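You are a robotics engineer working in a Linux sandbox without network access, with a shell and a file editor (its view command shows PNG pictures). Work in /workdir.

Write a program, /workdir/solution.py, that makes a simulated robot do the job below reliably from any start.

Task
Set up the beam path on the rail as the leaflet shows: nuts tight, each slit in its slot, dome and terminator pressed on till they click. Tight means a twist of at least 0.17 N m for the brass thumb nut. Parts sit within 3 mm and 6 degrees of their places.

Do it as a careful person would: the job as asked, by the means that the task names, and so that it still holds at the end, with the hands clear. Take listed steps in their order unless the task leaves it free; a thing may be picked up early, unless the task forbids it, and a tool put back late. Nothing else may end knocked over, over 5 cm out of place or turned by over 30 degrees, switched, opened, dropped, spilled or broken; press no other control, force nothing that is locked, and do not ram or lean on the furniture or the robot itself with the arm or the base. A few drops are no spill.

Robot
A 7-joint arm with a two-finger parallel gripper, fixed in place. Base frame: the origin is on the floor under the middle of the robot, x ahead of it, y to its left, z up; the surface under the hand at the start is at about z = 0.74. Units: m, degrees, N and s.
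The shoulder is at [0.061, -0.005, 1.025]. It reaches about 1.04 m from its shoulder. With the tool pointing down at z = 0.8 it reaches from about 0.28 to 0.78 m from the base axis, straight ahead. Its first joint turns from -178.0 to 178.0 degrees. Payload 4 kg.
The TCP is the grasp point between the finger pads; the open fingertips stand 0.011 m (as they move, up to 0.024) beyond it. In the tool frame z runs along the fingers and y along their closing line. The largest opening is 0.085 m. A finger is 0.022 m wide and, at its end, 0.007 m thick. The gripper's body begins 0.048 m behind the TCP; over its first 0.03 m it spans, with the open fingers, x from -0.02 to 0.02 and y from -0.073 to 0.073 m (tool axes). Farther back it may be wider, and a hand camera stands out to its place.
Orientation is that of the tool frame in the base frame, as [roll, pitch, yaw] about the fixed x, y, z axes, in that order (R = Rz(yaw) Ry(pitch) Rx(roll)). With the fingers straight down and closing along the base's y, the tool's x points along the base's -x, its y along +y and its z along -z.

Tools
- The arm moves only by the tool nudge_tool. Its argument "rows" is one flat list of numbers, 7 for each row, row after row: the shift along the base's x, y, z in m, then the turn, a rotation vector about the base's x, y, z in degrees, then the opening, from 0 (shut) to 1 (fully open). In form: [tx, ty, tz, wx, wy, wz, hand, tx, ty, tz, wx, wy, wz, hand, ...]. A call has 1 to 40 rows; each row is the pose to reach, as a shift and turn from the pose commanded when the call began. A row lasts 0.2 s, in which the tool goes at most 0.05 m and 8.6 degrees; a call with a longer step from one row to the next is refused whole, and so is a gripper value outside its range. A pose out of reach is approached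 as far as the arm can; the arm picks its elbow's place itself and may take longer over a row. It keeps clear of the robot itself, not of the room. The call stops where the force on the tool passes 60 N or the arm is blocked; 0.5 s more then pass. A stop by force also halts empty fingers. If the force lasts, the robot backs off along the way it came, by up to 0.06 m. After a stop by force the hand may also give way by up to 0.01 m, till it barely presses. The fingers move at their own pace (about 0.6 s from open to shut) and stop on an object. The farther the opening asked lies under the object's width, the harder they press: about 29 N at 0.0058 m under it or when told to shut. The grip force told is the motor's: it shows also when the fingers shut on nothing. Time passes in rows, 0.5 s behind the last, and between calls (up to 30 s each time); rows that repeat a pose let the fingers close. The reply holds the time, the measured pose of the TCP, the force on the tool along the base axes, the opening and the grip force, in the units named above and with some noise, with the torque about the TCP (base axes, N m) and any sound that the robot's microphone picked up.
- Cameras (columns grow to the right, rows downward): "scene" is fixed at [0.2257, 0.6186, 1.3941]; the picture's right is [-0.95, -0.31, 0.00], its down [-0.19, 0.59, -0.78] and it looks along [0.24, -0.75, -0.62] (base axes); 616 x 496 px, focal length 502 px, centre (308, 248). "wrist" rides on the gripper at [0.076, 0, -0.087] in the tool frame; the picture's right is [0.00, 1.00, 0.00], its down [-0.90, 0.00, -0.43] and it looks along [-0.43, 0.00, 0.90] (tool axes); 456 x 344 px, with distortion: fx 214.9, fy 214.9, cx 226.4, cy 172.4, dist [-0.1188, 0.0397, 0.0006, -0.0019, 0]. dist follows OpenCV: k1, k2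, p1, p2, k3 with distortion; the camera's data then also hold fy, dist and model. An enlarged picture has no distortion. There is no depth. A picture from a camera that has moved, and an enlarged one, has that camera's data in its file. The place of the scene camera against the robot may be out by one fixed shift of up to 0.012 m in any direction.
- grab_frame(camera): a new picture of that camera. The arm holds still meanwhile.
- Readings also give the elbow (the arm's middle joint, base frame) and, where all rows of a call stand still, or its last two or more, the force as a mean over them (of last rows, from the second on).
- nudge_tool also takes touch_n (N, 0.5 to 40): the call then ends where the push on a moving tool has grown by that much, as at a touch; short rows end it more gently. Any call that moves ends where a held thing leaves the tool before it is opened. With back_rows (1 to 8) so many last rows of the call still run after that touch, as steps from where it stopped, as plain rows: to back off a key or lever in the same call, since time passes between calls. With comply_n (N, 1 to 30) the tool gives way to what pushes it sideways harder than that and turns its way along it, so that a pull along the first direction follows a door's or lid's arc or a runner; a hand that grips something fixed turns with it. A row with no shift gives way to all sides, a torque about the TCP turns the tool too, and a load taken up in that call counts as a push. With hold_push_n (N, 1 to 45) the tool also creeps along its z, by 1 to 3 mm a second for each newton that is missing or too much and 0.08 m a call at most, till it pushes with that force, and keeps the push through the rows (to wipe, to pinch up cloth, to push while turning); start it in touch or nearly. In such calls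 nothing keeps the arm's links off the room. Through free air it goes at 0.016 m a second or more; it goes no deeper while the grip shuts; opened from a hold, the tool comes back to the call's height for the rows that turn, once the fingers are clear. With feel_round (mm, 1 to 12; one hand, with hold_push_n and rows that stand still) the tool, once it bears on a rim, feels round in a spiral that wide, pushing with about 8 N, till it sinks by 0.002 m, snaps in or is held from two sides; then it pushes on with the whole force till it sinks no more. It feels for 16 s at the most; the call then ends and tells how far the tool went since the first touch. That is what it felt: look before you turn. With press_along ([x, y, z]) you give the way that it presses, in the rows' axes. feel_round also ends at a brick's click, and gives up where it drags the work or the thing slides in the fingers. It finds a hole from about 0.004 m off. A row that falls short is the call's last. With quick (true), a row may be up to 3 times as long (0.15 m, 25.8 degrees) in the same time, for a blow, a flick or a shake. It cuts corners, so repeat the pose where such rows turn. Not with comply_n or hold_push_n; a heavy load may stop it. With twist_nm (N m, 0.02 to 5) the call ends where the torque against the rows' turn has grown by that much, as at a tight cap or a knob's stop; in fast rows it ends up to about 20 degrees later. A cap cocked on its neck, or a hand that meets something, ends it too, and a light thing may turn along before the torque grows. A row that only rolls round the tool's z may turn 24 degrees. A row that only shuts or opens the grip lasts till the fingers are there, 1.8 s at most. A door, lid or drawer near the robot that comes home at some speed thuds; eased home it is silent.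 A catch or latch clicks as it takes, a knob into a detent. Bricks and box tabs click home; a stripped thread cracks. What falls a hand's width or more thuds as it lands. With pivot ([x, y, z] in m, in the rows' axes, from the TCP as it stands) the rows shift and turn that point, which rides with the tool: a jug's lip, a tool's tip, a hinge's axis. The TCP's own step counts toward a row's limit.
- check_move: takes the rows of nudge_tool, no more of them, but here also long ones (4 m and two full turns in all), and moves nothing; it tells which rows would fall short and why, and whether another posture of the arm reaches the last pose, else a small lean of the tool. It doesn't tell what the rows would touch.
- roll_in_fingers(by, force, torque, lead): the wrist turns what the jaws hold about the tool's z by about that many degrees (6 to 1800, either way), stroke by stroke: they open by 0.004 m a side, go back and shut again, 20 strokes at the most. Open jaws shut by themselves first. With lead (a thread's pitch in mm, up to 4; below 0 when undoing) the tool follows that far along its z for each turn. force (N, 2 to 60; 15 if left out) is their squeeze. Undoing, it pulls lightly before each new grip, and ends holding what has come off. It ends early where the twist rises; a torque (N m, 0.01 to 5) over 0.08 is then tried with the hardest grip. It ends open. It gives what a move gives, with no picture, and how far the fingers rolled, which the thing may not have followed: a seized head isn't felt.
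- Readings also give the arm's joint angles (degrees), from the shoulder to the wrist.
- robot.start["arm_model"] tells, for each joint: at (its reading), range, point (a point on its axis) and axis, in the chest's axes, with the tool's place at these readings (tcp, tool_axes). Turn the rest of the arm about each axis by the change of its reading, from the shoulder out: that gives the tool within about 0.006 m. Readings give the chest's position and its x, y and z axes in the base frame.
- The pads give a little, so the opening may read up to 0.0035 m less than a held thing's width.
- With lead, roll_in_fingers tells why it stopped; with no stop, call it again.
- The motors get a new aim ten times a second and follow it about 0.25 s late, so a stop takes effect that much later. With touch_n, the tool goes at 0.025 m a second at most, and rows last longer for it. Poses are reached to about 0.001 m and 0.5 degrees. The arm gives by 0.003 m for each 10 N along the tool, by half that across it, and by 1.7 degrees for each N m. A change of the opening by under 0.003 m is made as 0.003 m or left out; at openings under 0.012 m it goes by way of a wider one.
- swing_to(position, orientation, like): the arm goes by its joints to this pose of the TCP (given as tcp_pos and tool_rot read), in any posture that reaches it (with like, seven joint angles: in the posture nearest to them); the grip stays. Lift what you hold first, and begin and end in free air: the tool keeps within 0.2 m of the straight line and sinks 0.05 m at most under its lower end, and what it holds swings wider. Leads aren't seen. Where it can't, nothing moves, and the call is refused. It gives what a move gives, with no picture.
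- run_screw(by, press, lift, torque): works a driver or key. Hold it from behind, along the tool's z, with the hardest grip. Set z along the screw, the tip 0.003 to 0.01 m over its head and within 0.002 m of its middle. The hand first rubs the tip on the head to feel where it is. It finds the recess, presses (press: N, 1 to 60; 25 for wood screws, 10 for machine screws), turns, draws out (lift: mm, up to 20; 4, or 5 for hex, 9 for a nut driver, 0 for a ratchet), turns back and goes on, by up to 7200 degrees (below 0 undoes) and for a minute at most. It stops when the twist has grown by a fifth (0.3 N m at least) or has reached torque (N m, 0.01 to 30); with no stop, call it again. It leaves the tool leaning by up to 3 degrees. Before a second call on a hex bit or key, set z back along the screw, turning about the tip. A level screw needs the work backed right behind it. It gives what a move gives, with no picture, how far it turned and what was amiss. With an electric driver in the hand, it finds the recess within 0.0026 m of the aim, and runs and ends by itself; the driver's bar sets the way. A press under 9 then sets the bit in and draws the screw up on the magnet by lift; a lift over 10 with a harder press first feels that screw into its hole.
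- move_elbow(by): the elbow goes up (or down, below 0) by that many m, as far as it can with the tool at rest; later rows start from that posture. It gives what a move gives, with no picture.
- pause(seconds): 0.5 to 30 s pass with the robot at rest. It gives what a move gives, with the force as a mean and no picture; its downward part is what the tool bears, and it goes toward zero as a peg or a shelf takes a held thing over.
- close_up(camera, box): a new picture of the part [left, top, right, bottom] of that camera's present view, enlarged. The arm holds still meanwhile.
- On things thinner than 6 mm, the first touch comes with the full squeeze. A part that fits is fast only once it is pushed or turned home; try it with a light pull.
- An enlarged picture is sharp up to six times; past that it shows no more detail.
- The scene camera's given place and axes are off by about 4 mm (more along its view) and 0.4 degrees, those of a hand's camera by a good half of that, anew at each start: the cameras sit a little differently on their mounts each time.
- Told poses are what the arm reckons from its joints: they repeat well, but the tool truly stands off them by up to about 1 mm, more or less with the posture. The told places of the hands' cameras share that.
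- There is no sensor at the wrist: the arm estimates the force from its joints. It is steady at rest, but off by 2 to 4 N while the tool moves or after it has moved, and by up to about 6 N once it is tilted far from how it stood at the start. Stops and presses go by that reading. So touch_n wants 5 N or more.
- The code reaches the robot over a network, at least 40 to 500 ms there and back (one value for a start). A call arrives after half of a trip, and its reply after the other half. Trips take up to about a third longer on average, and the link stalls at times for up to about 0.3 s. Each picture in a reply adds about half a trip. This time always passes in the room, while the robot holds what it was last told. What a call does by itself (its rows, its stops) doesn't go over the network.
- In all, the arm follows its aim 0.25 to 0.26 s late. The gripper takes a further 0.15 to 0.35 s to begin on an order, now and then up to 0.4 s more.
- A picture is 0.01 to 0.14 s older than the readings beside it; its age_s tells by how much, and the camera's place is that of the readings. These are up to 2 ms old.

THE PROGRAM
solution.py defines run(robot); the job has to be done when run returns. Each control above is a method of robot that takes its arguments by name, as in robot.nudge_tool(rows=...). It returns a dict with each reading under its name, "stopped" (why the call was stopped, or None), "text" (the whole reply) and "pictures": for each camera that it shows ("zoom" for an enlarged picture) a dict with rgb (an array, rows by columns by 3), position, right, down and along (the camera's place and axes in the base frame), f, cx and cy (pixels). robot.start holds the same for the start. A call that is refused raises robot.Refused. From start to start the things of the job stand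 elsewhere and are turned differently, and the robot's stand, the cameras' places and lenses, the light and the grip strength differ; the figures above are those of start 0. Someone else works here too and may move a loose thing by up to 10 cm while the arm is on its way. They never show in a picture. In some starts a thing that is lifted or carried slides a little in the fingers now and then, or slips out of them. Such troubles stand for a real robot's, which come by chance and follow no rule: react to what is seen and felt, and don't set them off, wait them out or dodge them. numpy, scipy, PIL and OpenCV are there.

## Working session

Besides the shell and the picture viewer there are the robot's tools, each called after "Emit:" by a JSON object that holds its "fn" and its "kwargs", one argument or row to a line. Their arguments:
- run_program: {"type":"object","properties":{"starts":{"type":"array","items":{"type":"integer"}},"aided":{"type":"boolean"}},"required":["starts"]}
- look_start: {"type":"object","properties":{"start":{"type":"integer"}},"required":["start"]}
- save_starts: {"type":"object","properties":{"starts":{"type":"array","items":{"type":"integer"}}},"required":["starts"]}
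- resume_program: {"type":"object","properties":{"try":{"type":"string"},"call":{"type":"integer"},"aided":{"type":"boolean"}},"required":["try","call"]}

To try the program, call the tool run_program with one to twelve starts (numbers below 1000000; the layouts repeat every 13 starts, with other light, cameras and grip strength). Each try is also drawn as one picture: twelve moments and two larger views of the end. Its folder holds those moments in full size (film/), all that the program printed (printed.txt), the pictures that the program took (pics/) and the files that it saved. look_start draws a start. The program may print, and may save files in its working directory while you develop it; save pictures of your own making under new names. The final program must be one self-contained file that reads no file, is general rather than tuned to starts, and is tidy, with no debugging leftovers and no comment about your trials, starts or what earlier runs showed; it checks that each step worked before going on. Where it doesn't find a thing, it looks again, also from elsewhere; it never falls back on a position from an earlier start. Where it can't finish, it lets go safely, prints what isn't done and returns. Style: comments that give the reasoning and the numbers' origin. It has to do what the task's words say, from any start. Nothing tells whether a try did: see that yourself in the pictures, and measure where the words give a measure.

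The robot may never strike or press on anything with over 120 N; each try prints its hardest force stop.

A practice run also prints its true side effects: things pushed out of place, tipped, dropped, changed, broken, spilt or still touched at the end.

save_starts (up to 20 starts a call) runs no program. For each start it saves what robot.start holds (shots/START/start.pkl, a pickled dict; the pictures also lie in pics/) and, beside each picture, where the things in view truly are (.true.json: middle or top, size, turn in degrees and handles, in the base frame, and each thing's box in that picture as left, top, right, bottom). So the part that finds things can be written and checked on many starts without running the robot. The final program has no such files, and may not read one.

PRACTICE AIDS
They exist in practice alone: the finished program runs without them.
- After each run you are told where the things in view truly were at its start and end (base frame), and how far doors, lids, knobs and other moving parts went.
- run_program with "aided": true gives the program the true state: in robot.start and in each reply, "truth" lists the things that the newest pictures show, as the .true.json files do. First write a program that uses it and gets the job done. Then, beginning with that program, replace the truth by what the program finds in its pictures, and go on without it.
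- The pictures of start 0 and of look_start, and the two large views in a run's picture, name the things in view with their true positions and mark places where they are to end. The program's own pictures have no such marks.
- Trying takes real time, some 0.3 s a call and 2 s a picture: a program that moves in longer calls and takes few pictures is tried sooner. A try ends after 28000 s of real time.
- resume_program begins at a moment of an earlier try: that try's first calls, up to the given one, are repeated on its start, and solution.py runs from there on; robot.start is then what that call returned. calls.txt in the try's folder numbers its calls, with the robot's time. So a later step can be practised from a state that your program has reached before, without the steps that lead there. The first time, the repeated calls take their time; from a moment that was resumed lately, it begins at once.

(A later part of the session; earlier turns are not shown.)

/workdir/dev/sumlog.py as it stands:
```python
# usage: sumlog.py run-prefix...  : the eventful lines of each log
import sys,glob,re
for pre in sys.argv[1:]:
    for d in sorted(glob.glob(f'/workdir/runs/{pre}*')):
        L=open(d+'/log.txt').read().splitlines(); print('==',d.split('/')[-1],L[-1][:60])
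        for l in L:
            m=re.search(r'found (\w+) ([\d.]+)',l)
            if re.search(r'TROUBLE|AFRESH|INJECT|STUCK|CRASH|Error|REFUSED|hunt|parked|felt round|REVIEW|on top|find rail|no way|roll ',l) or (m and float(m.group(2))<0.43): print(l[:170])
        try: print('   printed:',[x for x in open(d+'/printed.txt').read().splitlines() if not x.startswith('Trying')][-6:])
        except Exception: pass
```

Emit:
{"fn": "run_program", "kwargs": {
  "starts": [6,8,9,10]
}}

```text
start 6: the program ran to its end; ended at 2382 s after 956 calls; force stops 0; side effects: none; picture: runs/022_start6/film.png
truly, at the start (base frame, m): alignment rail middle [0.554, -0.159, 0.788], turned -88.0 degrees; silver slit holder middle [0.43, 0.21, 0.772], turned -90.0 degrees; sample stage middle [0.439, -0.03, 0.754], turned -3.0 degrees; teal slit holder middle [0.58, 0.21, 0.772], turned -90.0 degrees; strip detector middle [0.58, 0.106, 0.783], turned -90.0 degrees; brass scatter screen middle [0.523, 0.158, 0.774], turned -90.0 degrees; orange foil cassette middle [0.61, -0.475, 0.763], turned -19.0 degrees; red divergence slit middle [0.533, -0.54, 0.774], turned -90.0 degrees; yellow beam mask middle [0.396, -0.555, 0.771], turned 155.0 degrees; blue guard slit middle [0.533, -0.46, 0.774], turned -90.0 degrees; green receiving slit middle [0.543, -0.603, 0.771], turned 89.0 degrees; white beta filter middle [0.619, -0.524, 0.763], turned -154.0 degrees; purple attenuator middle [0.479, -0.375, 0.744], turned -79.0 degrees; orange foil cassette middle [0.582, -0.541, 0.763], turned -17.0 degrees; pink powder mount middle [0.42, -0.465, 0.755], turned -90.0 degrees; brass thumb nut middle [0.342, -0.427, 0.755], turned -76.0 degrees
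truly, at the end (base frame, m): alignment rail middle [0.554, -0.159, 0.788], turned -88.0 degrees; silver slit holder middle [0.554, -0.056, 0.784], turned -88.0 degrees; sample stage middle [0.566, -0.153, 0.774], turned -88.0 degrees; teal slit holder middle [0.561, -0.25, 0.784], turned -88.0 degrees; strip detector middle [0.564, -0.342, 0.795], turned -88.0 degrees; brass scatter screen middle [0.557, -0.001, 0.77], turned -78.0 degrees; orange foil cassette middle [0.568, -0.022, 0.803], turned -88.0 degrees; red divergence slit middle [0.568, -0.047, 0.803], turned -88.0 degrees; yellow beam mask middle [0.57, -0.07, 0.803], turned 92.0 degrees; blue guard slit middle [0.571, -0.094, 0.803], turned -88.0 degrees; green receiving slit middle [0.575, -0.211, 0.803], turned -88.0 degrees; white beta filter middle [0.576, -0.235, 0.803], turned -88.0 degrees; purple attenuator middle [0.576, -0.258, 0.803], turned -88.0 degrees; orange foil cassette middle [0.577, -0.283, 0.803], turned -88.0 degrees; pink powder mount middle [0.573, -0.152, 0.791], turned -57.0 degrees; brass thumb nut middle [0.51, -0.058, 0.781], turned 21.0 degrees
STUCK the screen part on the stage could not be mounted
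STUCK the terminator part on the detector could not be mounted

start 8: the program ran to its end; ended at 341 s after 137 calls; force stops 0; side effects: none; picture: runs/022_start8/film.png
truly, at the start (base frame, m): alignment rail middle [0.677, -0.108, 0.788], turned -89.0 degrees; silver slit holder middle [0.524, 0.276, 0.772], turned -90.0 degrees; sample stage middle [0.533, 0.173, 0.762], turned -90.0 degrees; teal slit holder middle [0.674, 0.275, 0.772], turned -90.0 degrees; strip detector middle [0.674, 0.171, 0.783], turned -90.0 degrees; brass scatter screen middle [0.617, 0.224, 0.774], turned -90.0 degrees; orange foil cassette middle [0.579, -0.337, 0.755], turned 156.0 degrees; red divergence slit middle [0.638, -0.372, 0.771], turned 87.0 degrees; yellow beam mask middle [0.496, -0.527, 0.771], turned -100.0 degrees; blue guard slit middle [0.743, -0.442, 0.763], turned 71.0 degrees; green receiving slit middle [0.591, -0.601, 0.744], turned -90.0 degrees; white beta filter middle [0.709, -0.45, 0.763], turned 179.0 degrees; purple attenuator middle [0.672, -0.498, 0.763], turned 167.0 degrees; orange foil cassette middle [0.577, -0.45, 0.774], turned -90.0 degrees; pink powder mount middle [0.52, -0.415, 0.755], turned -90.0 degrees; brass thumb nut middle [0.454, -0.378, 0.755], turned 90.0 degrees
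truly, at the end (base frame, m): alignment rail middle [0.677, -0.108, 0.788], turned -89.0 degrees; silver slit holder middle [0.679, -0.005, 0.784], turned -89.0 degrees; sample stage middle [0.572, 0.075, 0.763], turned 121.0 degrees; teal slit holder middle [0.674, 0.275, 0.772], turned -90.0 degrees; strip detector middle [0.674, 0.171, 0.783], turned -90.0 degrees; brass scatter screen middle [0.617, 0.224, 0.774], turned -90.0 degrees; orange foil cassette middle [0.579, -0.337, 0.755], turned 156.0 degrees; red divergence slit middle [0.638, -0.372, 0.771], turned 87.0 degrees; yellow beam mask middle [0.496, -0.527, 0.771], turned -100.0 degrees; blue guard slit middle [0.743, -0.442, 0.763], turned 71.0 degrees; green receiving slit middle [0.591, -0.601, 0.744], turned -90.0 degrees; white beta filter middle [0.709, -0.45, 0.763], turned 179.0 degrees; purple attenuator middle [0.672, -0.498, 0.763], turned 167.0 degrees; orange foil cassette middle [0.577, -0.45, 0.774], turned -90.0 degrees; pink powder mount middle [0.52, -0.415, 0.755], turned -90.0 degrees; brass thumb nut middle [0.454, -0.378, 0.755], turned 90.0 degrees
STUCK the stage part on the rail could not be mounted
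Stopped: the stage part on the rail could not be mounted.

start 9: the program ran to its end; ended at 1056 s after 356 calls; force stops 0; side effects: beam inlet on the floor; picture: runs/022_start9/film.png
truly, at the start (base frame, m): alignment rail middle [0.54, -0.17, 0.788], turned -90.0 degrees; silver slit holder middle [0.45, 0.221, 0.772], turned -93.0 degrees; sample stage middle [0.453, 0.118, 0.762], turned -93.0 degrees; teal slit holder middle [0.599, 0.213, 0.772], turned -93.0 degrees; strip detector middle [0.594, 0.109, 0.783], turned -93.0 degrees; brass scatter screen middle [0.539, 0.164, 0.774], turned -93.0 degrees; orange foil cassette middle [0.591, -0.524, 0.763], turned -5.0 degrees; red divergence slit middle [0.555, -0.475, 0.77], turned 0.0 degrees; yellow beam mask middle [0.533, -0.58, 0.774], turned -90.0 degrees; blue guard slit middle [0.521, -0.405, 0.766], turned -180.0 degrees; green receiving slit middle [0.367, -0.488, 0.771], turned -8.0 degrees; white beta filter middle [0.623, -0.482, 0.763], turned -99.0 degrees; purple attenuator middle [0.566, -0.414, 0.763], turned 83.0 degrees; orange foil cassette middle [0.477, -0.5, 0.774], turned -90.0 degrees; pink powder mount middle [0.359, -0.271, 0.747], turned 127.0 degrees; brass thumb nut middle [0.332, -0.468, 0.749], turned -137.0 degrees
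truly, at the end (base frame, m): alignment rail middle [0.54, -0.17, 0.788], turned -90.0 degrees; silver slit holder middle [0.299, -0.29, 0.024], turned 6.0 degrees; sample stage middle [0.453, 0.118, 0.762], turned -93.0 degrees; teal slit holder middle [0.599, 0.213, 0.772], turned -93.0 degrees; strip detector middle [0.594, 0.109, 0.783], turned -93.0 degrees; brass scatter screen middle [0.539, 0.164, 0.774], turned -93.0 degrees; orange foil cassette middle [0.591, -0.524, 0.763], turned -5.0 degrees; red divergence slit middle [0.555, -0.475, 0.77], turned 0.0 degrees; yellow beam mask middle [0.533, -0.58, 0.774], turned -90.0 degrees; blue guard slit middle [0.521, -0.405, 0.766], turned -180.0 degrees; green receiving slit middle [0.367, -0.488, 0.771], turned -8.0 degrees; white beta filter middle [0.623, -0.482, 0.763], turned -99.0 degrees; purple attenuator middle [0.566, -0.414, 0.763], turned 83.0 degrees; orange foil cassette middle [0.477, -0.5, 0.774], turned -90.0 degrees; pink powder mount middle [0.359, -0.271, 0.747], turned 127.0 degrees; brass thumb nut middle [0.332, -0.468, 0.749], turned -137.0 degrees
STUCK the silver part is nowhere to be seen
Stopped: the silver part is nowhere to be seen.

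start 10: the program ran to its end; ended at 888 s after 237 calls; force stops 0; side effects: none; picture: runs/022_start10/film.png
truly, at the start (base frame, m): alignment rail middle [0.504, -0.112, 0.788], turned -92.0 degrees; silver slit holder middle [0.394, 0.271, 0.772], turned -93.0 degrees; sample stage middle [0.398, 0.168, 0.762], turned -93.0 degrees; teal slit holder middle [0.544, 0.264, 0.772], turned -93.0 degrees; strip detector middle [0.539, 0.16, 0.783], turned -93.0 degrees; brass scatter screen middle [0.484, 0.215, 0.774], turned -93.0 degrees; orange foil cassette middle [0.501, -0.348, 0.763], turned 88.0 degrees; red divergence slit middle [0.536, -0.403, 0.763], turned -84.0 degrees; yellow beam mask middle [0.451, -0.567, 0.771], turned -11.0 degrees; blue guard slit middle [0.577, -0.492, 0.763], turned -68.0 degrees; green receiving slit middle [0.329, -0.328, 0.744], turned 114.0 degrees; white beta filter middle [0.525, -0.488, 0.763], turned 24.0 degrees; purple attenuator middle [0.58, -0.418, 0.763], turned -171.0 degrees; orange foil cassette middle [0.427, -0.45, 0.774], turned -90.0 degrees; pink powder mount middle [0.382, -0.398, 0.755], turned -1.0 degrees; brass thumb nut middle [0.277, -0.487, 0.747], turned 69.0 degrees
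truly, at the end (base frame, m): alignment rail middle [0.504, -0.112, 0.788], turned -92.0 degrees; silver slit holder middle [0.511, -0.01, 0.784], turned -92.0 degrees; sample stage middle [0.405, -0.002, 0.773], turned -97.0 degrees; teal slit holder middle [0.544, 0.264, 0.772], turned -93.0 degrees; strip detector middle [0.539, 0.16, 0.783], turned -93.0 degrees; orange foil cassette middle [0.501, -0.348, 0.763], turned 88.0 degrees; red divergence slit middle [0.536, -0.403, 0.763], turned -84.0 degrees; yellow beam mask middle [0.451, -0.567, 0.771], turned -11.0 degrees; blue guard slit middle [0.577, -0.492, 0.763], turned -68.0 degrees; green receiving slit middle [0.329, -0.328, 0.744], turned 114.0 degrees; white beta filter middle [0.525, -0.488, 0.763], turned 24.0 degrees; purple attenuator middle [0.58, -0.418, 0.763], turned -171.0 degrees; orange foil cassette middle [0.427, -0.45, 0.774], turned -90.0 degrees; pink powder mount middle [0.382, -0.398, 0.755], turned -1.0 degrees; brass thumb nut middle [0.277, -0.487, 0.747], turned 69.0 degrees; brass thumb nut middle [0.38, -0.506, 0.755], turned -42.0 degrees
STUCK the stage part on the rail could not be mounted
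Stopped: the stage part on the rail could not be mounted.
```

```bash
cd /workdir; python3 dev/sumlog.py 022 | cut -c1-130 | sed 's/^\[[0-9]* [0-9]*s\] \(TROUBLE there\|hunt\)/\1/' | awk '{k=$0; if ($1=="hunt") k=$1 $2; if (k==p) n++; else {if (n) print "    (+" n ")"; n=0; print}; p=k}' | grep -v "parked at" | head -130
```

```text
== 022_start10 [237 1319s] END 686 MB 476 s cpu
[59 108s] found screen 0.415 [0.484 0.215 0.774] tilt 2
[59 178s] found nut 0.378 [ 0.321 -0.495  0.756] tilt 2
[67 228s] found nut 0.378 [ 0.321 -0.495  0.755] tilt 2
[95 326s] INJECT stage [ 0.481 -0.011  0.86 ]
[97 335s] TROUBLE the stage part slipped out of the fingers
hunt stage [ 0.496 -0.059  0.875]
[113 381s] found stage 0.344 [ 0.664 -0.171  0.771] tilt 136
[119 428s] found stage 0.361 [ 0.695 -0.203  0.783] tilt 175
[126 481s] found stage 0.34 [ 0.706 -0.194  0.76 ] tilt 177
TROUBLE there is no way to take the stage part
[133 536s] found stage 0.373 [ 0.697 -0.158  0.774] tilt 179
TROUBLE there is no way to take the stage part
[139 592s] found stage 0.322 [ 0.705 -0.191  0.759] tilt 173
TROUBLE there is no way to take the stage part
[145 637s] found stage 0.317 [ 0.705 -0.195  0.761] tilt 173
TROUBLE there is no way to take the stage part
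[151 683s] found stage 0.304 [ 0.704 -0.193  0.76 ] tilt 171
TROUBLE there is no way to take the stage part
[157 727s] found stage 0.319 [ 0.706 -0.195  0.759] tilt 175
TROUBLE there is no way to take the stage part
[163 773s] found stage 0.318 [ 0.704 -0.193  0.761] tilt 170
TROUBLE there is no way to take the stage part
[169 818s] found stage 0.317 [ 0.705 -0.196  0.762] tilt 175
TROUBLE there is no way to take the stage part
[175 861s] found stage 0.319 [ 0.704 -0.192  0.762] tilt 169
TROUBLE there is no way to take the stage part
[181 904s] found stage 0.321 [ 0.705 -0.193  0.763] tilt 175
TROUBLE there is no way to take the stage part
[187 946s] found stage 0.321 [ 0.704 -0.192  0.759] tilt 171
TROUBLE there is no way to take the stage part
[193 992s] found stage 0.316 [ 0.698 -0.159  0.776] tilt 177
TROUBLE there is no way to take the stage part
[199 1040s] found stage 0.306 [ 0.705 -0.192  0.761] tilt 174
TROUBLE there is no way to take the stage part
[205 1089s] found stage 0.309 [ 0.705 -0.193  0.762] tilt 174
TROUBLE there is no way to take the stage part
[211 1137s] found stage 0.323 [ 0.704 -0.192  0.761] tilt 170
TROUBLE there is no way to take the stage part
[217 1182s] found stage 0.313 [ 0.705 -0.195  0.762] tilt 174
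TROUBLE there is no way to take the stage part
[223 1224s] found stage 0.31 [ 0.705 -0.193  0.758] tilt 173
TROUBLE there is no way to take the stage part
[229 1266s] found stage 0.314 [ 0.705 -0.193  0.761] tilt 175
TROUBLE there is no way to take the stage part
[235 1307s] found stage 0.325 [ 0.704 -0.193  0.76 ] tilt 170
TROUBLE there is no way to take the stage part
[235 1307s] STUCK the stage part on the rail could not be mounted
   printed: ['STUCK the stage part on the rail could not be mounted', 'Stopped: the stage part on the rail could not be mounted.']
== 022_start6 [956 3241s] END 818 MB 385 s cpu
[59 137s] found screen 0.337 [0.523 0.159 0.775] tilt 2
[85 290s] INJECT stage [ 0.495 -0.077  0.84 ]
[87 297s] TROUBLE the stage part slipped out of the fingers
hunt stage [ 0.512 -0.102  0.859]
[150 477s] TROUBLE the detector part slipped out of the fingers
hunt detector [0.581 0.107 0.806]
[173 535s] INJECT detector [ 0.58  -0.303  0.862]
[175 548s] TROUBLE the detector part slipped out of the fingers
hunt detector [ 0.565 -0.332  0.895]
[252 773s] INJECT nut [ 0.389 -0.455  0.829]
[254 779s] TROUBLE the nut part slipped out of the fingers
hunt nut [ 0.405 -0.414  0.84 ]
[345 1049s] found nut 0.366 [ 0.355 -0.276  0.747] tilt 1
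[428 1332s] INJECT blue [ 0.55  -0.291  0.861]
[430 1342s] TROUBLE the blue part slipped out of the fingers
hunt blue [ 0.555 -0.234  0.884]
[486 1531s] INJECT green [ 0.559 -0.406  0.86 ]
[488 1539s] TROUBLE the green part slipped out of the fingers
hunt green [ 0.564 -0.348  0.882]
[567 1855s] TROUBLE the fingers did not close properly on the purple part
hunt purple [ 0.48  -0.374  0.743]
[591 1933s] TROUBLE the fingers did not close properly on the purple part
hunt purple [ 0.489 -0.39   0.743]
[696 2245s] INJECT screen [ 0.593 -0.025  0.873]
[698 2254s] TROUBLE the screen part slipped out of the fingers
hunt screen [ 0.575 -0.08   0.891]
[714 2286s] found screen 0.392 [ 0.558 -0.001  0.769] tilt 29
[726 2328s] found screen 0.42 [ 0.558 -0.001  0.769] tilt 30
TROUBLE there is no way to take the screen part
[732 2351s] found screen 0.403 [ 0.557 -0.001  0.769] tilt 30
TROUBLE there is no way to take the screen part
[738 2376s] found screen 0.424 [ 0.557 -0.001  0.769] tilt 29
TROUBLE there is no way to take the screen part
[744 2400s] found screen 0.426 [ 0.558 -0.001  0.769] tilt 29
TROUBLE there is no way to take the screen part
    (+1)
[756 2452s] found screen 0.422 [ 0.557 -0.001  0.77 ] tilt 29
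TROUBLE there is no way to take the screen part
[762 2477s] found screen 0.383 [ 0.558 -0.001  0.77 ] tilt 30
TROUBLE there is no way to take the screen part
[768 2500s] found screen 0.413 [ 0.558 -0.001  0.769] tilt 30
TROUBLE there is no way to take the screen part
    (+3)
[792 2595s] found screen 0.409 [ 0.558 -0.001  0.769] tilt 29
TROUBLE there is no way to take the screen part
    (+5)
[828 2733s] found screen 0.415 [ 0.558 -0.001  0.77 ] tilt 30
TROUBLE there is no way to take the screen part
    (+1)
[834 2756s] STUCK the screen part on the stage could not be mounted
[840 2779s] found screen 0.425 [ 0.557 -0.001  0.769] tilt 29
TROUBLE there is no way to take the screen part
    (+2)
[858 2849s] found screen 0.382 [ 0.558 -0.001  0.77 ] tilt 29
TROUBLE there is no way to take the screen part
[864 2873s] found screen 0.412 [ 0.557 -0.001  0.77 ] tilt 30
TROUBLE there is no way to take the screen part
    (+2)
[882 2949s] found screen 0.388 [ 0.558 -0.001  0.77 ] tilt 30
TROUBLE there is no way to take the screen part
    (+1)
[894 3001s] found screen 0.424 [ 0.557 -0.001  0.769] tilt 30
TROUBLE there is no way to take the screen part
[900 3028s] found screen 0.425 [ 0.558 -0.001  0.77 ] tilt 30
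TROUBLE there is no way to take the screen part
    (+1)
[912 3077s] found screen 0.411 [ 0.557 -0.001  0.77 ] tilt 30
TROUBLE there is no way to take the screen part
    (+1)
[924 3124s] found screen 0.425 [ 0.558 -0.001  0.77 ] tilt 30
TROUBLE there is no way to take the screen part
[930 3147s] found screen 0.42 [ 0.557 -0.001  0.769] tilt 29
TROUBLE there is no way to take the screen part
    (+3)
[954 3238s] found screen 0.38 [ 0.558 -0.001  0.77 ] tilt 30
TROUBLE there is no way to take the screen part
[954 3238s] STUCK the terminator part on the detector could not be mounted
   printed: ['STUCK the screen part on the stage could not be mounted', 'STUCK the terminator part on the detector could not be mo
== 022_start8 [137 596s] END 574 MB 189 s cpu
[60 135s] found screen 0.371 [0.617 0.223 0.774] tilt 2
```

```bash
cd /workdir; ls; ls dev dev/src; wc -l dev/src/*; ls runs 2>/dev/null | tail -20
```

```text
dev
lib.py
pics
runs
shots
solution.py
start0
dev:
bench
build.py
colours.pkl
dev.py
dims2.pkl
drops.py
dry.py
ed.py
found0.pkl
found1.pkl
found10.pkl
found11.pkl
found12.pkl
found2.pkl
found3.pkl
found4.pkl
found5.pkl
found6.pkl
found7.pkl
found8.pkl
found9.pkl
full.py
j1.py
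lay.py
mini.py
mkbench.py
mont.py
off.py
pm.py
prof1.py
quick.py
src
src_v0
src_v1
src_v2
src_v3
src_v4
src_v5
sumlog.py
t1.pkl
t1.py
t10.py
t11.py
t12.py
t13.py
t14.py
t1b.pkl
t1b.py
t1c.pkl
t1c.py
t2.pkl
t2.py
t20.py
t21.py
t22.py
t23.py
t24.py
t25.py
t26.py
t27.py
t3.py
t30.py
t31.py
t32.py
t33.py
t34.py
t35.py
t36.py
t37.py
t38.py
t39.py
t4.pkl
t4.py
t40.py
t41.py
t42.py
t43.py
t44.py
t45.py
t46.py
t47.py
t48.py
t49.py
t4b.pkl
t5.py
t50.py
t51.py
t6.py
t7.py
t8.py
t9.py
x1.py
x2.py
x_close.py
x_collect.py
x_survey.py
x_sweep.py

dev/src:
a_geom.py
b_models.py
c_view.py
d_find.py
e_arm.py
f_world.py
g_plan.py
h_job.py
   331 dev/src/a_geom.py
   141 dev/src/b_models.py
   354 dev/src/c_view.py
   379 dev/src/d_find.py
   315 dev/src/e_arm.py
   316 dev/src/f_world.py
   192 dev/src/g_plan.py
   459 dev/src/h_job.py
  2487 total
017_start41
017_start42
017_start43
017_start44
017_start45
018_start52
018_start54
018_start59
019_start52
019_start54
019_start59
020_start53
020_start55
020_start56
020_start57
021_start3
022_start10
022_start6
022_start8
022_start9
```

```bash
cd /workdir; cat dev/src/h_job.py
```

```text
# ------------------------------------------------------------------ the job

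CLICKING = ("dome", "terminator")
# A nut seats after 6.1 turns of 1 mm, and the pads then slip on it at about 0.3 N m. The torque that it is
# tested with lies over the 0.17 N m asked for, and under what a weak grip can still pass on.
NUT_WIDTH, NUT_PITCH, NUT_DEGREES, NUT_TORQUE = 24.8, 1.0, 2250, 0.2


class Seat:
    """Where a part belongs: a place (mm) on its host, how far above that it first can touch, and how far
    short of it the part may be let go."""

    def __init__(self, kind, host, place, entry, shorts=(0,)):
        self.kind, self.host, self.T = kind, host, pose(np.multiply(place, MM))
        self.entry, self.shorts = entry * MM, shorts
        self.part, self.fast = None, False      # fast: screwed tight, or clicked home

    def __str__(self):
        return f"the {self.kind} part on the {self.host}"


def seats():
    """The leaflet's steps 2 to 7, in its order."""
    slots = [("silver", x) for x in SLOTS] + [("teal", -x) for x in SLOTS[::-1]]
    colours = "orange", "red", "yellow", "blue", "green", "white", "purple", "orange"
    return ([Seat(kind, "rail", (x, 0, 0), 16.6) for kind, x in STATIONS.items()]
            + [Seat("nut", kind, (0, STUD_Y, FOOT), 8.6) for kind in STATIONS]
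            + [Seat(colour, host, (x, 0, 20.4), 27.6, (0, 3, 6, 10, 14)) for colour, (host, x) in zip(colours, slots)]
            + [Seat("powder", "stage", (0, 0, 24.6), 4.4, (0, 1.5)), Seat("dome", "rail", (LAMP_X, 0, 70.5), 15.5),
               Seat("screen", "stage", (0, SOCKET_Y, 10), 17), Seat("terminator", "detector", (0, 0, 64.5), 5.5)])


class Job:
    def __init__(self, robot):
        self.arm = Arm(robot)
        self.bench, self.seats = Bench(self.arm), seats()
        self.eyes, self.rail_lost = self.bench.eyes, False

    # -- seats

    def host(self, seat):
        """The mounted carrier that a seat lies in, if any. The studs belong to the rail."""
        return next((t for t in self.bench.mounted if t.name == seat.host and seat.kind != "nut"), None)

    def seat_pose(self, seat):
        host = self.host(seat)
        return (host.T if host else self.bench.rail.T @ pose((STATIONS.get(seat.host, 0) * MM, 0, 0))) @ seat.T

    def nearest_pose(self, seat, T):
        """Of the poses in which a part may sit in a seat, the one nearest to T."""
        goal = self.seat_pose(seat)
        if SHAPES[seat.kind].round:
            return pose(goal[:3, 3], rotation_between(T[:3, 2], goal[:3, 2]) @ T[:3, :3])
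        return min(goal @ symmetries(seat.kind), key=lambda other: apart(other, T)[1])

    def sits(self, seat, part, raised=0.0):
        """Whether a part is in its seat, or up to so far above it, within what the task allows."""
        goal = self.nearest_pose(seat, part.T)
        x, y, z = apply(part.T, part.shape.centre) - apply(goal, part.shape.centre)
        log("    sits?", seat.kind, mm([x, y, z]), apart(goal, part.T)[1]) if math.hypot(x, y) < 0.01 else None  # dev
        return part.name == seat.kind and math.hypot(x, y) < 2.6 * MM and abs(z) < 2.6 * MM + raised and apart(goal, part.T)[1] < 6

    def resting_in(self, seat):
        """The loose part that lies in a seat, or on it waiting to be fastened."""
        raised = seat.entry if seat.kind == "nut" else 2 * MM if seat.kind in CLICKING else 0
        return next((t for t in self.bench.loose if t.name == seat.kind and self.sits(seat, t, raised)), None)

    # -- choosing

    def plan_for(self, seat, part, around):
        """How to take a part so that it can go into a seat at once, or None. A nut is turned by the wrist's own axis."""
        return plan_taking(part, self.seat_pose(seat) @ symmetries(seat.kind), around, seat.shorts, straight=seat.kind == "nut")

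    def parking(self, thing):
        """Poses in which a part can be set down on bare bench, and the cost of taking it on from each to its seat."""
        seat = min((s for s in self.seats if s.kind == thing.name), key=lambda s: s.part is not None)
        around, copies, goals, costs = Surroundings(self.bench, thing), symmetries(thing.name), [], []
        for spot in itertools.islice(self.bench.free_spots(thing.centre), 2):
            for part, risk in parked(thing, spot):
                onward = self.plan_for(seat, part, around)
                goals += list(part.T @ copies)
                costs += [risk + (onward.cost if onward else 20)] * len(copies)
        return {"goals": np.array(goals), "shorts": (0, 1.5), "goal_costs": np.array(costs)}

    def choose(self, seat):
        """What to take next for a seat and how, and whether it can go there at once. If not, it is the part
        itself, to be set down for a better grasp, or a neighbour that is in the way, or what has fallen on the rail."""
        bench = self.bench
        for thing in bench.loose:
            level_roll(thing)
        waiting = [self.resting_in(other) for other in self.seats]
        parts = [t for t in bench.loose if bench.on_rail(t) and t not in waiting] or [t for t in bench.loose if t.name == seat.kind]
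        free = [t for t in parts if not lying_on(t, bench.loose)]
        plans = [(t, self.plan_for(seat, t, Surroundings(bench, t))) for t in free if t.name == seat.kind]
        plans = [(thing, plan, True) for thing, plan in plans if plan]
        if plans:
            return min(plans, key=lambda choice: choice[1].cost + 3 * (choice[0].likeness < SURE))
        gaps = {t: min(t.distance(apply(part.T, part.shape.probes)).min() for part in parts) for t in bench.loose if t not in parts}
        neighbours = sorted((t for t in gaps if gaps[t] < 0.025), key=lambda t: (bool(lying_on(t, bench.loose)), gaps[t]))
        parking = functools.cache(self.parking)
        # In a corner the hand may have to come in skewed, and in a heap the fingers may have to nudge a neighbour aside.
        for least, skew in ((1.0, 0), (1.0, 12), (-1.5, 0), (-4.0, 0), (-4.0, 12), (-4.0, 22)):
            for thing in free + neighbours + [t for t in parts if t not in free]:
                around = Surroundings(bench, thing, least)
                plans = [plan_taking(thing, around=around, skew=s, **parking(thing)) for s in {skew, -skew}]
                if any(plans):
                    return thing, min(filter(None, plans), key=lambda plan: plan.cost), False
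        bench.inspect(parts[0])
        raise Trouble(f"there is no way to take the {parts[0].name} part")

    # -- taking

    def grasp(self, thing, plan):
        """Look at a part once more from just above, and close the fingers on it."""
        arm, bench, before = self.arm, self.bench, thing.T
        log("take", thing.name, "cost", plan.cost, "lean in part", round(angle_between(plan.grasp[:3, 2], -UP)), "lean", round(angle_between((thing.T @ plan.grasp)[:3, 2], -UP)), "tip", mm(backed(plan.grasp, -fingertip(plan.width) * MM)[:3, 3]), plan.width, plan.opening)  # dev
        bench.failed_grasps.append(thing.T @ plan.grasp)        # till it has proved itself
        arm.travel(backed(thing.T @ plan.grasp, 0.055), bench.room(), plan.opening)
        if not bench.confirm(thing, [self.eyes.close(thing.centre, 3.2 * thing.shape.radius + 0.02)]):
            bench.forget(thing)
            raise Trouble(f"the {thing.name} part is not as it was")
        if np.linalg.norm(thing.centre - thing.at(before).centre) > 3 * MM or apart(before, thing.T)[1] > 7:
            bench.inspect(thing)
            raise Trouble(f"the {thing.name} part has shifted")
        grasp = thing.T @ plan.grasp
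        bench.forget(thing)
        arm.line(backed(grasp, 0.045))
        touched = arm.feel(grasp, step=2 * MM)
        log("  at grasp: touched", touched, mm(arm.tool[:3, 3] - grasp[:3, 3]), apart(arm.tool, grasp)[1], "joints", arm.joints, "force", arm.force)  # dev
        if touched and apart(arm.tool, grasp)[0] > 2 * MM:
            self.back_out(plan.opening, f"the fingers met something on their way to the {thing.name} part")
        held = thing.at(plan.skew @ inverse(arm.tool) @ thing.T)
        arm.fingers(0)
        log("  width", arm.opening, "of", plan.width, "force", arm.force)  # dev
        if not plan.width - 2.5 < arm.opening < plan.width + 1.5:
            bench.phantoms.append(thing)
            self.back_out(max(plan.opening, arm.opening + 6), f"the fingers did not close properly on the {thing.name} part")
        arm.held, arm.grip = held, arm.opening
        held.likeness = self.fit_held()
        bench.failed_grasps.pop()

    def back_out(self, opening, why):
        self.arm.held = None
        self.arm.fingers(opening)
        self.arm.withdraw(-0.055 * self.arm.aim[:3, 2])
        raise Trouble(why)

    def take(self, thing, plan):
        self.grasp(thing, plan)
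        grasp = self.arm.aim
        if self.arm.feel(shifted(grasp, 0.022 * UP), 15, 3 * MM):       # the heaviest part weighs under 5 N
            self.bench.failed_grasps.append(grasp)
            self.bench.phantoms.append(thing)
            self.arm.feel(grasp)
            self.back_out(plan.opening, f"the {thing.name} part is caught")

    def fit_held(self):
        """Measure how the part lies in the fingers; gives the share of its edges that bear this out. The pads square
        it up, but it can slide and swing between them, which shows in the edges that lie level in the picture."""
        arm, stayed, slid = self.arm, self.arm.load, self.arm.load
        view = self.eyes.close(stayed.centre, 2.2 * stayed.shape.radius + 0.02)
        pads, others = backed(arm.tool, -0.016), neighbours_of(stayed, self.bench.things())
        fit([Tether(stayed, (1, 0.8, 1), (1, 1.5, 1.5), pads)], [view], (1.0, 0.6, 0.4), others, most=300)
        refit(Tether(slid, (2, 0.7, 2), (0.8, 5, 1.2), pads), [view], others, 300)
        supports = {load: edge_support(load, [view], others, 0.4 * MM, level_only=True)[0] for load in (stayed, slid)}
        load = slid if supports[slid] > supports[stayed] + 0.07 else stayed        # one picture leaves some play along its rays
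        log("  held", load.name, "support %.2f %.2f" % tuple(supports.values()), "SLID" * (load is slid), "change in tool", mm((load.centre - arm.load.centre) @ arm.tool[:3, :3]), Rotation.from_matrix(arm.tool[:3, :3].T @ load.T[:3, :3] @ arm.held.T[:3, :3].T).as_rotvec(degrees=True).round(1))  # dev
        snap("held %s %.2f" % (load.name, supports[load]), view, [load], others); keep("held", view, arm.tool, arm.held, load, others, arm.opening)  # dev
        arm.held.T = inverse(arm.tool) @ load.T
        return supports[load]

    # -- putting

    def over(self, goal, rise):
        """The tool pose that holds the part so far above a goal."""
        return shifted(goal @ inverse(self.arm.held.T), rise * UP)

    def release(self):
        """From here on the held part counts as lying where it is."""
        part, self.arm.held = self.arm.load, None
        part.likeness = SURE
        self.bench.loose.append(part)
        return part

    def let_go(self, opening):
        part = self.release()
        self.arm.fingers(opening)
        self.arm.withdraw(0.05 * UP)
        return part

    def park(self):
        """Set the held part down on bare bench."""
        arm, bench = self.arm, self.bench
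        plan = plan_putting(arm.held, arm.grip, around=Surroundings(bench, arm.load), **self.parking(arm.load))
        if plan is None:                    # as it is held it rests in no known way, so it may topple
            lowest = min(apply(body.T, body.shape.corners)[:, 2].min() for body in (arm.load, arm.hand))
            plan = Putting(shifted(arm.load.T, next(bench.free_spots(arm.load.centre)) - np.r_[arm.load.centre[:2], lowest]), arm.grip + 10, 0)
        arm.travel(self.over(plan.goal, 0.025), bench.room())
        arm.feel(self.over(plan.goal, plan.short or -2.5 * MM), 6, 1.2 * MM)
        log("  parked at", mm(arm.load.T[:3, 3] - plan.goal[:3, 3]), arm.force)  # dev
        part = self.let_go(plan.opening)
        part.T = plan.goal
        if not bench.confirm(part, [self.eyes.close(part.centre, 3.2 * part.shape.radius + 0.02)]):
            bench.inspect(part)

    def look_at_seat(self, seat, width):
        """Measure the held part and its seat afresh; gives the pose that the part is to take."""
        arm, bench, host = self.arm, self.bench, self.host(seat)
        if self.fit_held() < 0.55 * arm.held.likeness:
            raise Trouble(f"the {seat.kind} part has slid too far in the fingers")
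        view = self.eyes.close((arm.load.T + shifted(self.seat_pose(seat), seat.entry * UP))[:3, 3] / 2, width)
        if not bench.refit_rail([view], [arm.load]):
            self.rail_lost = True
            raise Trouble("the rail is not where it was")
        if host:                            # a carrier has a millimetre of play on its stud and pin
            fit([Tether(host, (0.4, 0.4, 0.1), (0.1, 0.1, 0.4))], [view], (0.7, 0.45), bench.things() + [arm.load])
        snap("over", view, [arm.load, bench.rail] + bench.mounted)  # dev
        return self.nearest_pose(seat, arm.load.T)

    def insert(self, seat):
        """Bring the held part over its seat, line it up by pictures, and lower it till it is in.
        Gives the opening to leave it with."""
        arm, bench = self.arm, self.bench

        def lowered():
            """A touch well over the seat is a touch on its rim. A nut only goes on the stud's tip."""
            touched = arm.feel(self.over(goal, plan.short or -0.007), 8, 1.2 * MM)
            log("  touched", touched, "off seat", mm((arm.load.T - goal)[:3, 3] @ bench.rail.T[:3, :3]), "force", arm.force, arm.heard)  # dev
            return not touched or (arm.load.T - goal)[2, 3] < (0.0105 if seat.kind == "nut" else plan.short + 0.004)

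        # The hand is drawn half a millimetre too large, and that room is kept for now.
        around = Surroundings(bench, arm.load, 0, -0.4)
        plan = plan_putting(arm.held, arm.grip, self.seat_pose(seat) @ symmetries(seat.kind), around, seat.shorts)
        if plan is None:
            raise Trouble(f"the {seat.kind} part can't be put in as it is held")
        # The first look is from above the tube's lamp, the highest thing on the rail, in case the rail was moved.
        high = self.over(plan.goal, max(bench.rail.T[2, 3] + 0.1 - plan.goal[2, 3], seat.entry + 0.02))
        arm.travel(high if np.isfinite(strain(high, 165)) else self.over(plan.goal, 0.055), bench.room())
        goal = self.look_at_seat(seat, 0.22)
        for _ in range(2):
            arm.line(self.over(goal, seat.entry + 0.008))
            goal = self.look_at_seat(seat, 2.4 * arm.held.shape.radius + 0.06)
            arm.line(self.over(goal, seat.entry + 0.003))
            log("  lined up", mm((arm.load.T - goal)[:3, 3] @ bench.rail.T[:3, :3]), "joints", arm.joints, "force", arm.force)  # dev
            if lowered():
                return plan.opening
            arm.feel_round()
            log("  felt round", arm.text.split("]]")[-1].replace("\n", " ; "))  # dev
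            if lowered():
                return plan.opening
            arm.withdraw((self.over(goal, seat.entry + 0.008) - arm.tool)[2, 3] * UP)
        raise Trouble(f"the {seat.kind} part does not go in")

    # -- fastening

    def screw_down(self, seat):
        """Run the held nut down its stud in strokes, tighten it and leave it. Tells whether it got tight."""
        arm, start = self.arm, self.arm.aim
        seated, room = self.over(self.nearest_pose(seat, arm.load.T), 0), self.bench.room()
        height, opening = max((start - seated)[2, 3], 0), NUT_WIDTH + 7

        def reach(way):
            """How far the hand may roll: next to the detector its knuckles leave some 55 degrees in all."""
            for angle in range(5, 80, 5):
                tool = seated @ flat_pose(0, 0, 0, way * angle)
                if min(room.gap(hand_at(tool, w), MM) for w in (NUT_WIDTH, opening)) < MM or np.isinf(strain(tool, 160)):
                    return way * (angle - 5)
            return way * 75

        def rolled(first, last):
            """Rows of at most 24 degrees from one angle to another, both included, as deep as the nut has got."""
            tool = shifted(start, -min(turned / 360 * NUT_PITCH * MM, height) * UP)
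            return [tool @ flat_pose(0, 0, 0, a) for a in np.linspace(first, last, math.ceil(abs(last - first) / 23.5) + 1)]

        def strokes(first, count):
            """Turn the nut on, open, go back and shut again."""
            forth, back = rolled(first, high), rolled(high, low)
            arm.follow((forth + back[:1] + back + back[-1:]) * count, ([0] * (len(forth) + 1) + [opening] * len(back) + [0]) * count)
            log("  turned", turned, "width", arm.opening, "force", arm.force, arm.stopped)  # dev
            if arm.stopped or abs(arm.opening - NUT_WIDTH) > 2:
                self.bench.forget(nut)
                self.back_out(opening, "the nut did not take the thread")
            return count * max(high - first - 2, 0)         # the pads lose 2 degrees in taking up the load

        low, high = reach(-1), reach(1)
        log("  sector", low, high, "height", mm(height))  # dev
        if high - low < 20:
            raise Trouble("there is no room to turn the nut")
        nut, turned, tight = self.release(), 0, False
        to_go = min(NUT_DEGREES, height / (NUT_PITCH * MM) * 360)
        turned += strokes(0, 1)
        while not tight and turned < to_go + 900:
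            turned += strokes(low, int(np.clip(math.ceil((to_go - turned) / (high - low)), 1, 2 if high - low > 70 else 4)))
            if turned >= to_go:
                # The twist reading wanders as the wrist turns, so only a stop that comes at once counts.
                reply = arm.call("roll_in_fingers", by=20, lead=NUT_PITCH, torque=NUT_TORQUE)
                log("  roll", turned, arm.text.split("]]")[-1].replace("\n", " ; "), heading((inverse(start) @ arm.tool)[:3, 0]))  # dev
                arm.aim, arm.asked = arm.tool, arm.opening
                tight = "torque" in (arm.stopped or "") and reply.get("fingers rolled", 0) < 9
                if not tight:
                    arm.move(leg(arm.aim, rolled(low, low)[0], 0.01, 8, eased=False))
                    arm.fingers(0)
        arm.withdraw(0.05 * UP)
        return nut, tight

    def press_held(self, seat):
        """Press the held part on till it clicks, with no more than the pads can pass on (some 28 N)."""
        for newtons in (16, 24):
            if "snap" not in self.arm.heard:
                self.arm.feel(shifted(self.arm.aim, -0.02 * UP), newtons, 1 * MM)
                log("  pressed", newtons, self.arm.heard, mm((self.arm.load.T - self.seat_pose(seat))[:3, 3]))  # dev
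        return "snap" in self.arm.heard

    def press_on_top(self, part):
        """Press a part home with the shut fingertips, as hard as the stiffest push fits need (45 N)."""
        arm, room = self.arm, self.bench.room(part)
        top = part.centre + (part.shape.high - part.shape.centre)[2] * UP
        tools = np.array([pose(top + fingertip(0) * MM * UP, leaning((0, 0, 0), yaw)) for yaw in range(0, 360, 15)])
        best = cheapest(lambda tool: (0 if room.gap(hand_at(tool, 0), 0.005) >= 0.005 else np.inf, None), tools, strain(tools))
        if best is None:
            raise Trouble(f"the top of the {part.name} part is out of reach")
        arm.travel(backed(tools[best[1]], 0.03), self.bench.room(), 0)
        if not arm.feel(backed(tools[best[1]], -0.008), 6):
            arm.withdraw(0.05 * UP)
            self.bench.forget(part)
            raise Trouble(f"the {part.name} part was not felt")
        for newtons in (30, 45):
            if "snap" not in arm.heard:
                arm.follow([arm.aim] * 12, hold_push_n=newtons)
                log("  pressed on top", newtons, arm.force, arm.heard, arm.stopped)  # dev
        arm.withdraw(0.06 * UP)

    # -- the steps

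    def check(self, seat, part):
        """Look whether a part that was let go sits in its seat; if one picture leaves a doubt, from all sides."""
        bench = self.bench
        part.T = self.nearest_pose(seat, part.T)
        view = self.eyes.close(part.centre, 2.4 * part.shape.radius + 0.06)
        bench.refit_rail([view])
        part.T = goal = self.nearest_pose(seat, part.T)
        if not (bench.confirm(part, [view], (0.7, 0.7, 1.5)) and self.sits(seat, part, -0.6 * MM)):
            part.T = goal
            bench.inspect(part, anew=False)

    def adopt(self, seat):
        """Count the part that sits in a seat as mounted, if it is as fast as it has to be."""
        part = self.resting_in(seat)
        if part and self.sits(seat, part) and (seat.fast or seat.kind not in ("nut",) + CLICKING):
            self.bench.loose.remove(part)
            self.bench.mounted.append(part)
            seat.part = part

    def work_on(self, seat):
        """One go at a seat: it gets the part in, or fastens it, or moves something aside, or finds the part."""
        arm, bench = self.arm, self.bench
        if arm.held:
            self.park()
        if self.rail_lost:
            bench.find_rail()
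            self.rail_lost = False
        if all(t.name != seat.kind for t in bench.loose) and not bench.hunt(seat.kind):
            raise Stuck(f"the {seat.kind} part is nowhere to be seen")
        bench.catch_up()
        self.adopt(seat)
        if seat.part or all(t.name != seat.kind for t in bench.loose):
            return
        part, arm.heard = self.resting_in(seat), ""
        if part is None:
            thing, plan, direct = self.choose(seat)
            self.take(thing, plan)
            if not direct:
                return self.park()
            opening, seat.fast = self.insert(seat), False
            if seat.kind in CLICKING:
                seat.fast = self.press_held(seat)
            if seat.kind != "nut":
                part = self.let_go(opening)
        elif seat.kind == "nut":
            plan = self.plan_for(seat, part, Surroundings(bench, part))
            if plan is None:
                raise Trouble("the nut on its stud can't be reached")
            self.grasp(part, plan)
        else:
            self.press_on_top(part)
            seat.fast = True
        if seat.kind == "nut":
            part, seat.fast = self.screw_down(seat)
        self.check(seat, part)

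    def fill(self, seat):
        for _ in range(20):
            self.adopt(seat)
            if seat.part:
                return
            save_state(self, seat.kind) if not self.arm.held else None  # dev
            try:
                self.work_on(seat)
            except Trouble as trouble:
                print(f"Trying again: {trouble}.")
                log("TROUBLE", trouble)  # dev
                if isinstance(trouble, Slipped):
                    self.bench.forget(trouble.load)
        self.adopt(seat)
        if seat.part is None:
            raise Stuck(f"{seat} could not be mounted")

    def review(self):
        """Look the whole rail over. What later work has put out of its seat counts as loose again."""
        bench = self.bench
        views = bench.scan(bench.rail.centre, 0.2, [apply(bench.rail.T, (x, -0.015, 0.04)) for x in (-0.14, -0.03, 0.08, 0.17)])
        bench.refit_rail(views)
        for seat in self.seats[len(STATIONS):]:         # the carriers are held by their nuts
            part = seat.part
            if not (bench.confirm(part, closest_views(views, part.centre, part.shape.radius)) and self.sits(seat, part)):
                log("REVIEW doubts", seat)  # dev
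                bench.mounted.remove(part)
                bench.loose.append(part)
                seat.part = None
                bench.inspect(part, anew=False)
                self.adopt(seat)

    def do(self):
        for tries_left in (2, 1, 0):
            try:
                self.bench.survey()
                break
            except Trouble as trouble:
                if not tries_left:
                    raise Stuck(trouble) from None
        for _ in range(3):
            for seat in self.seats:
                self.fill(seat)
            self.review()
            if all(seat.part for seat in self.seats):
                return

    def stand_clear(self):
        """Put down whatever is held, and lift the open hand away."""
        arm = self.arm
        if arm.held:
            self.park()
        arm.withdraw(max(TABLE + 0.22 - arm.tool[2, 3], 0.01) * UP)
        arm.fingers(WIDE_OPEN)


def run(robot):
    job = Job(robot)
    for stage in (job.do, job.stand_clear):
        try:
            stage()
        except (Trouble, Stuck) as reason:
            print(f"Stopped: {reason}.")
    for seat in job.seats:
        if seat.part is None:
            print(f"Not done: {seat}.")
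    if all(seat.part for seat in job.seats):
        print("The beam path is set up.")
```

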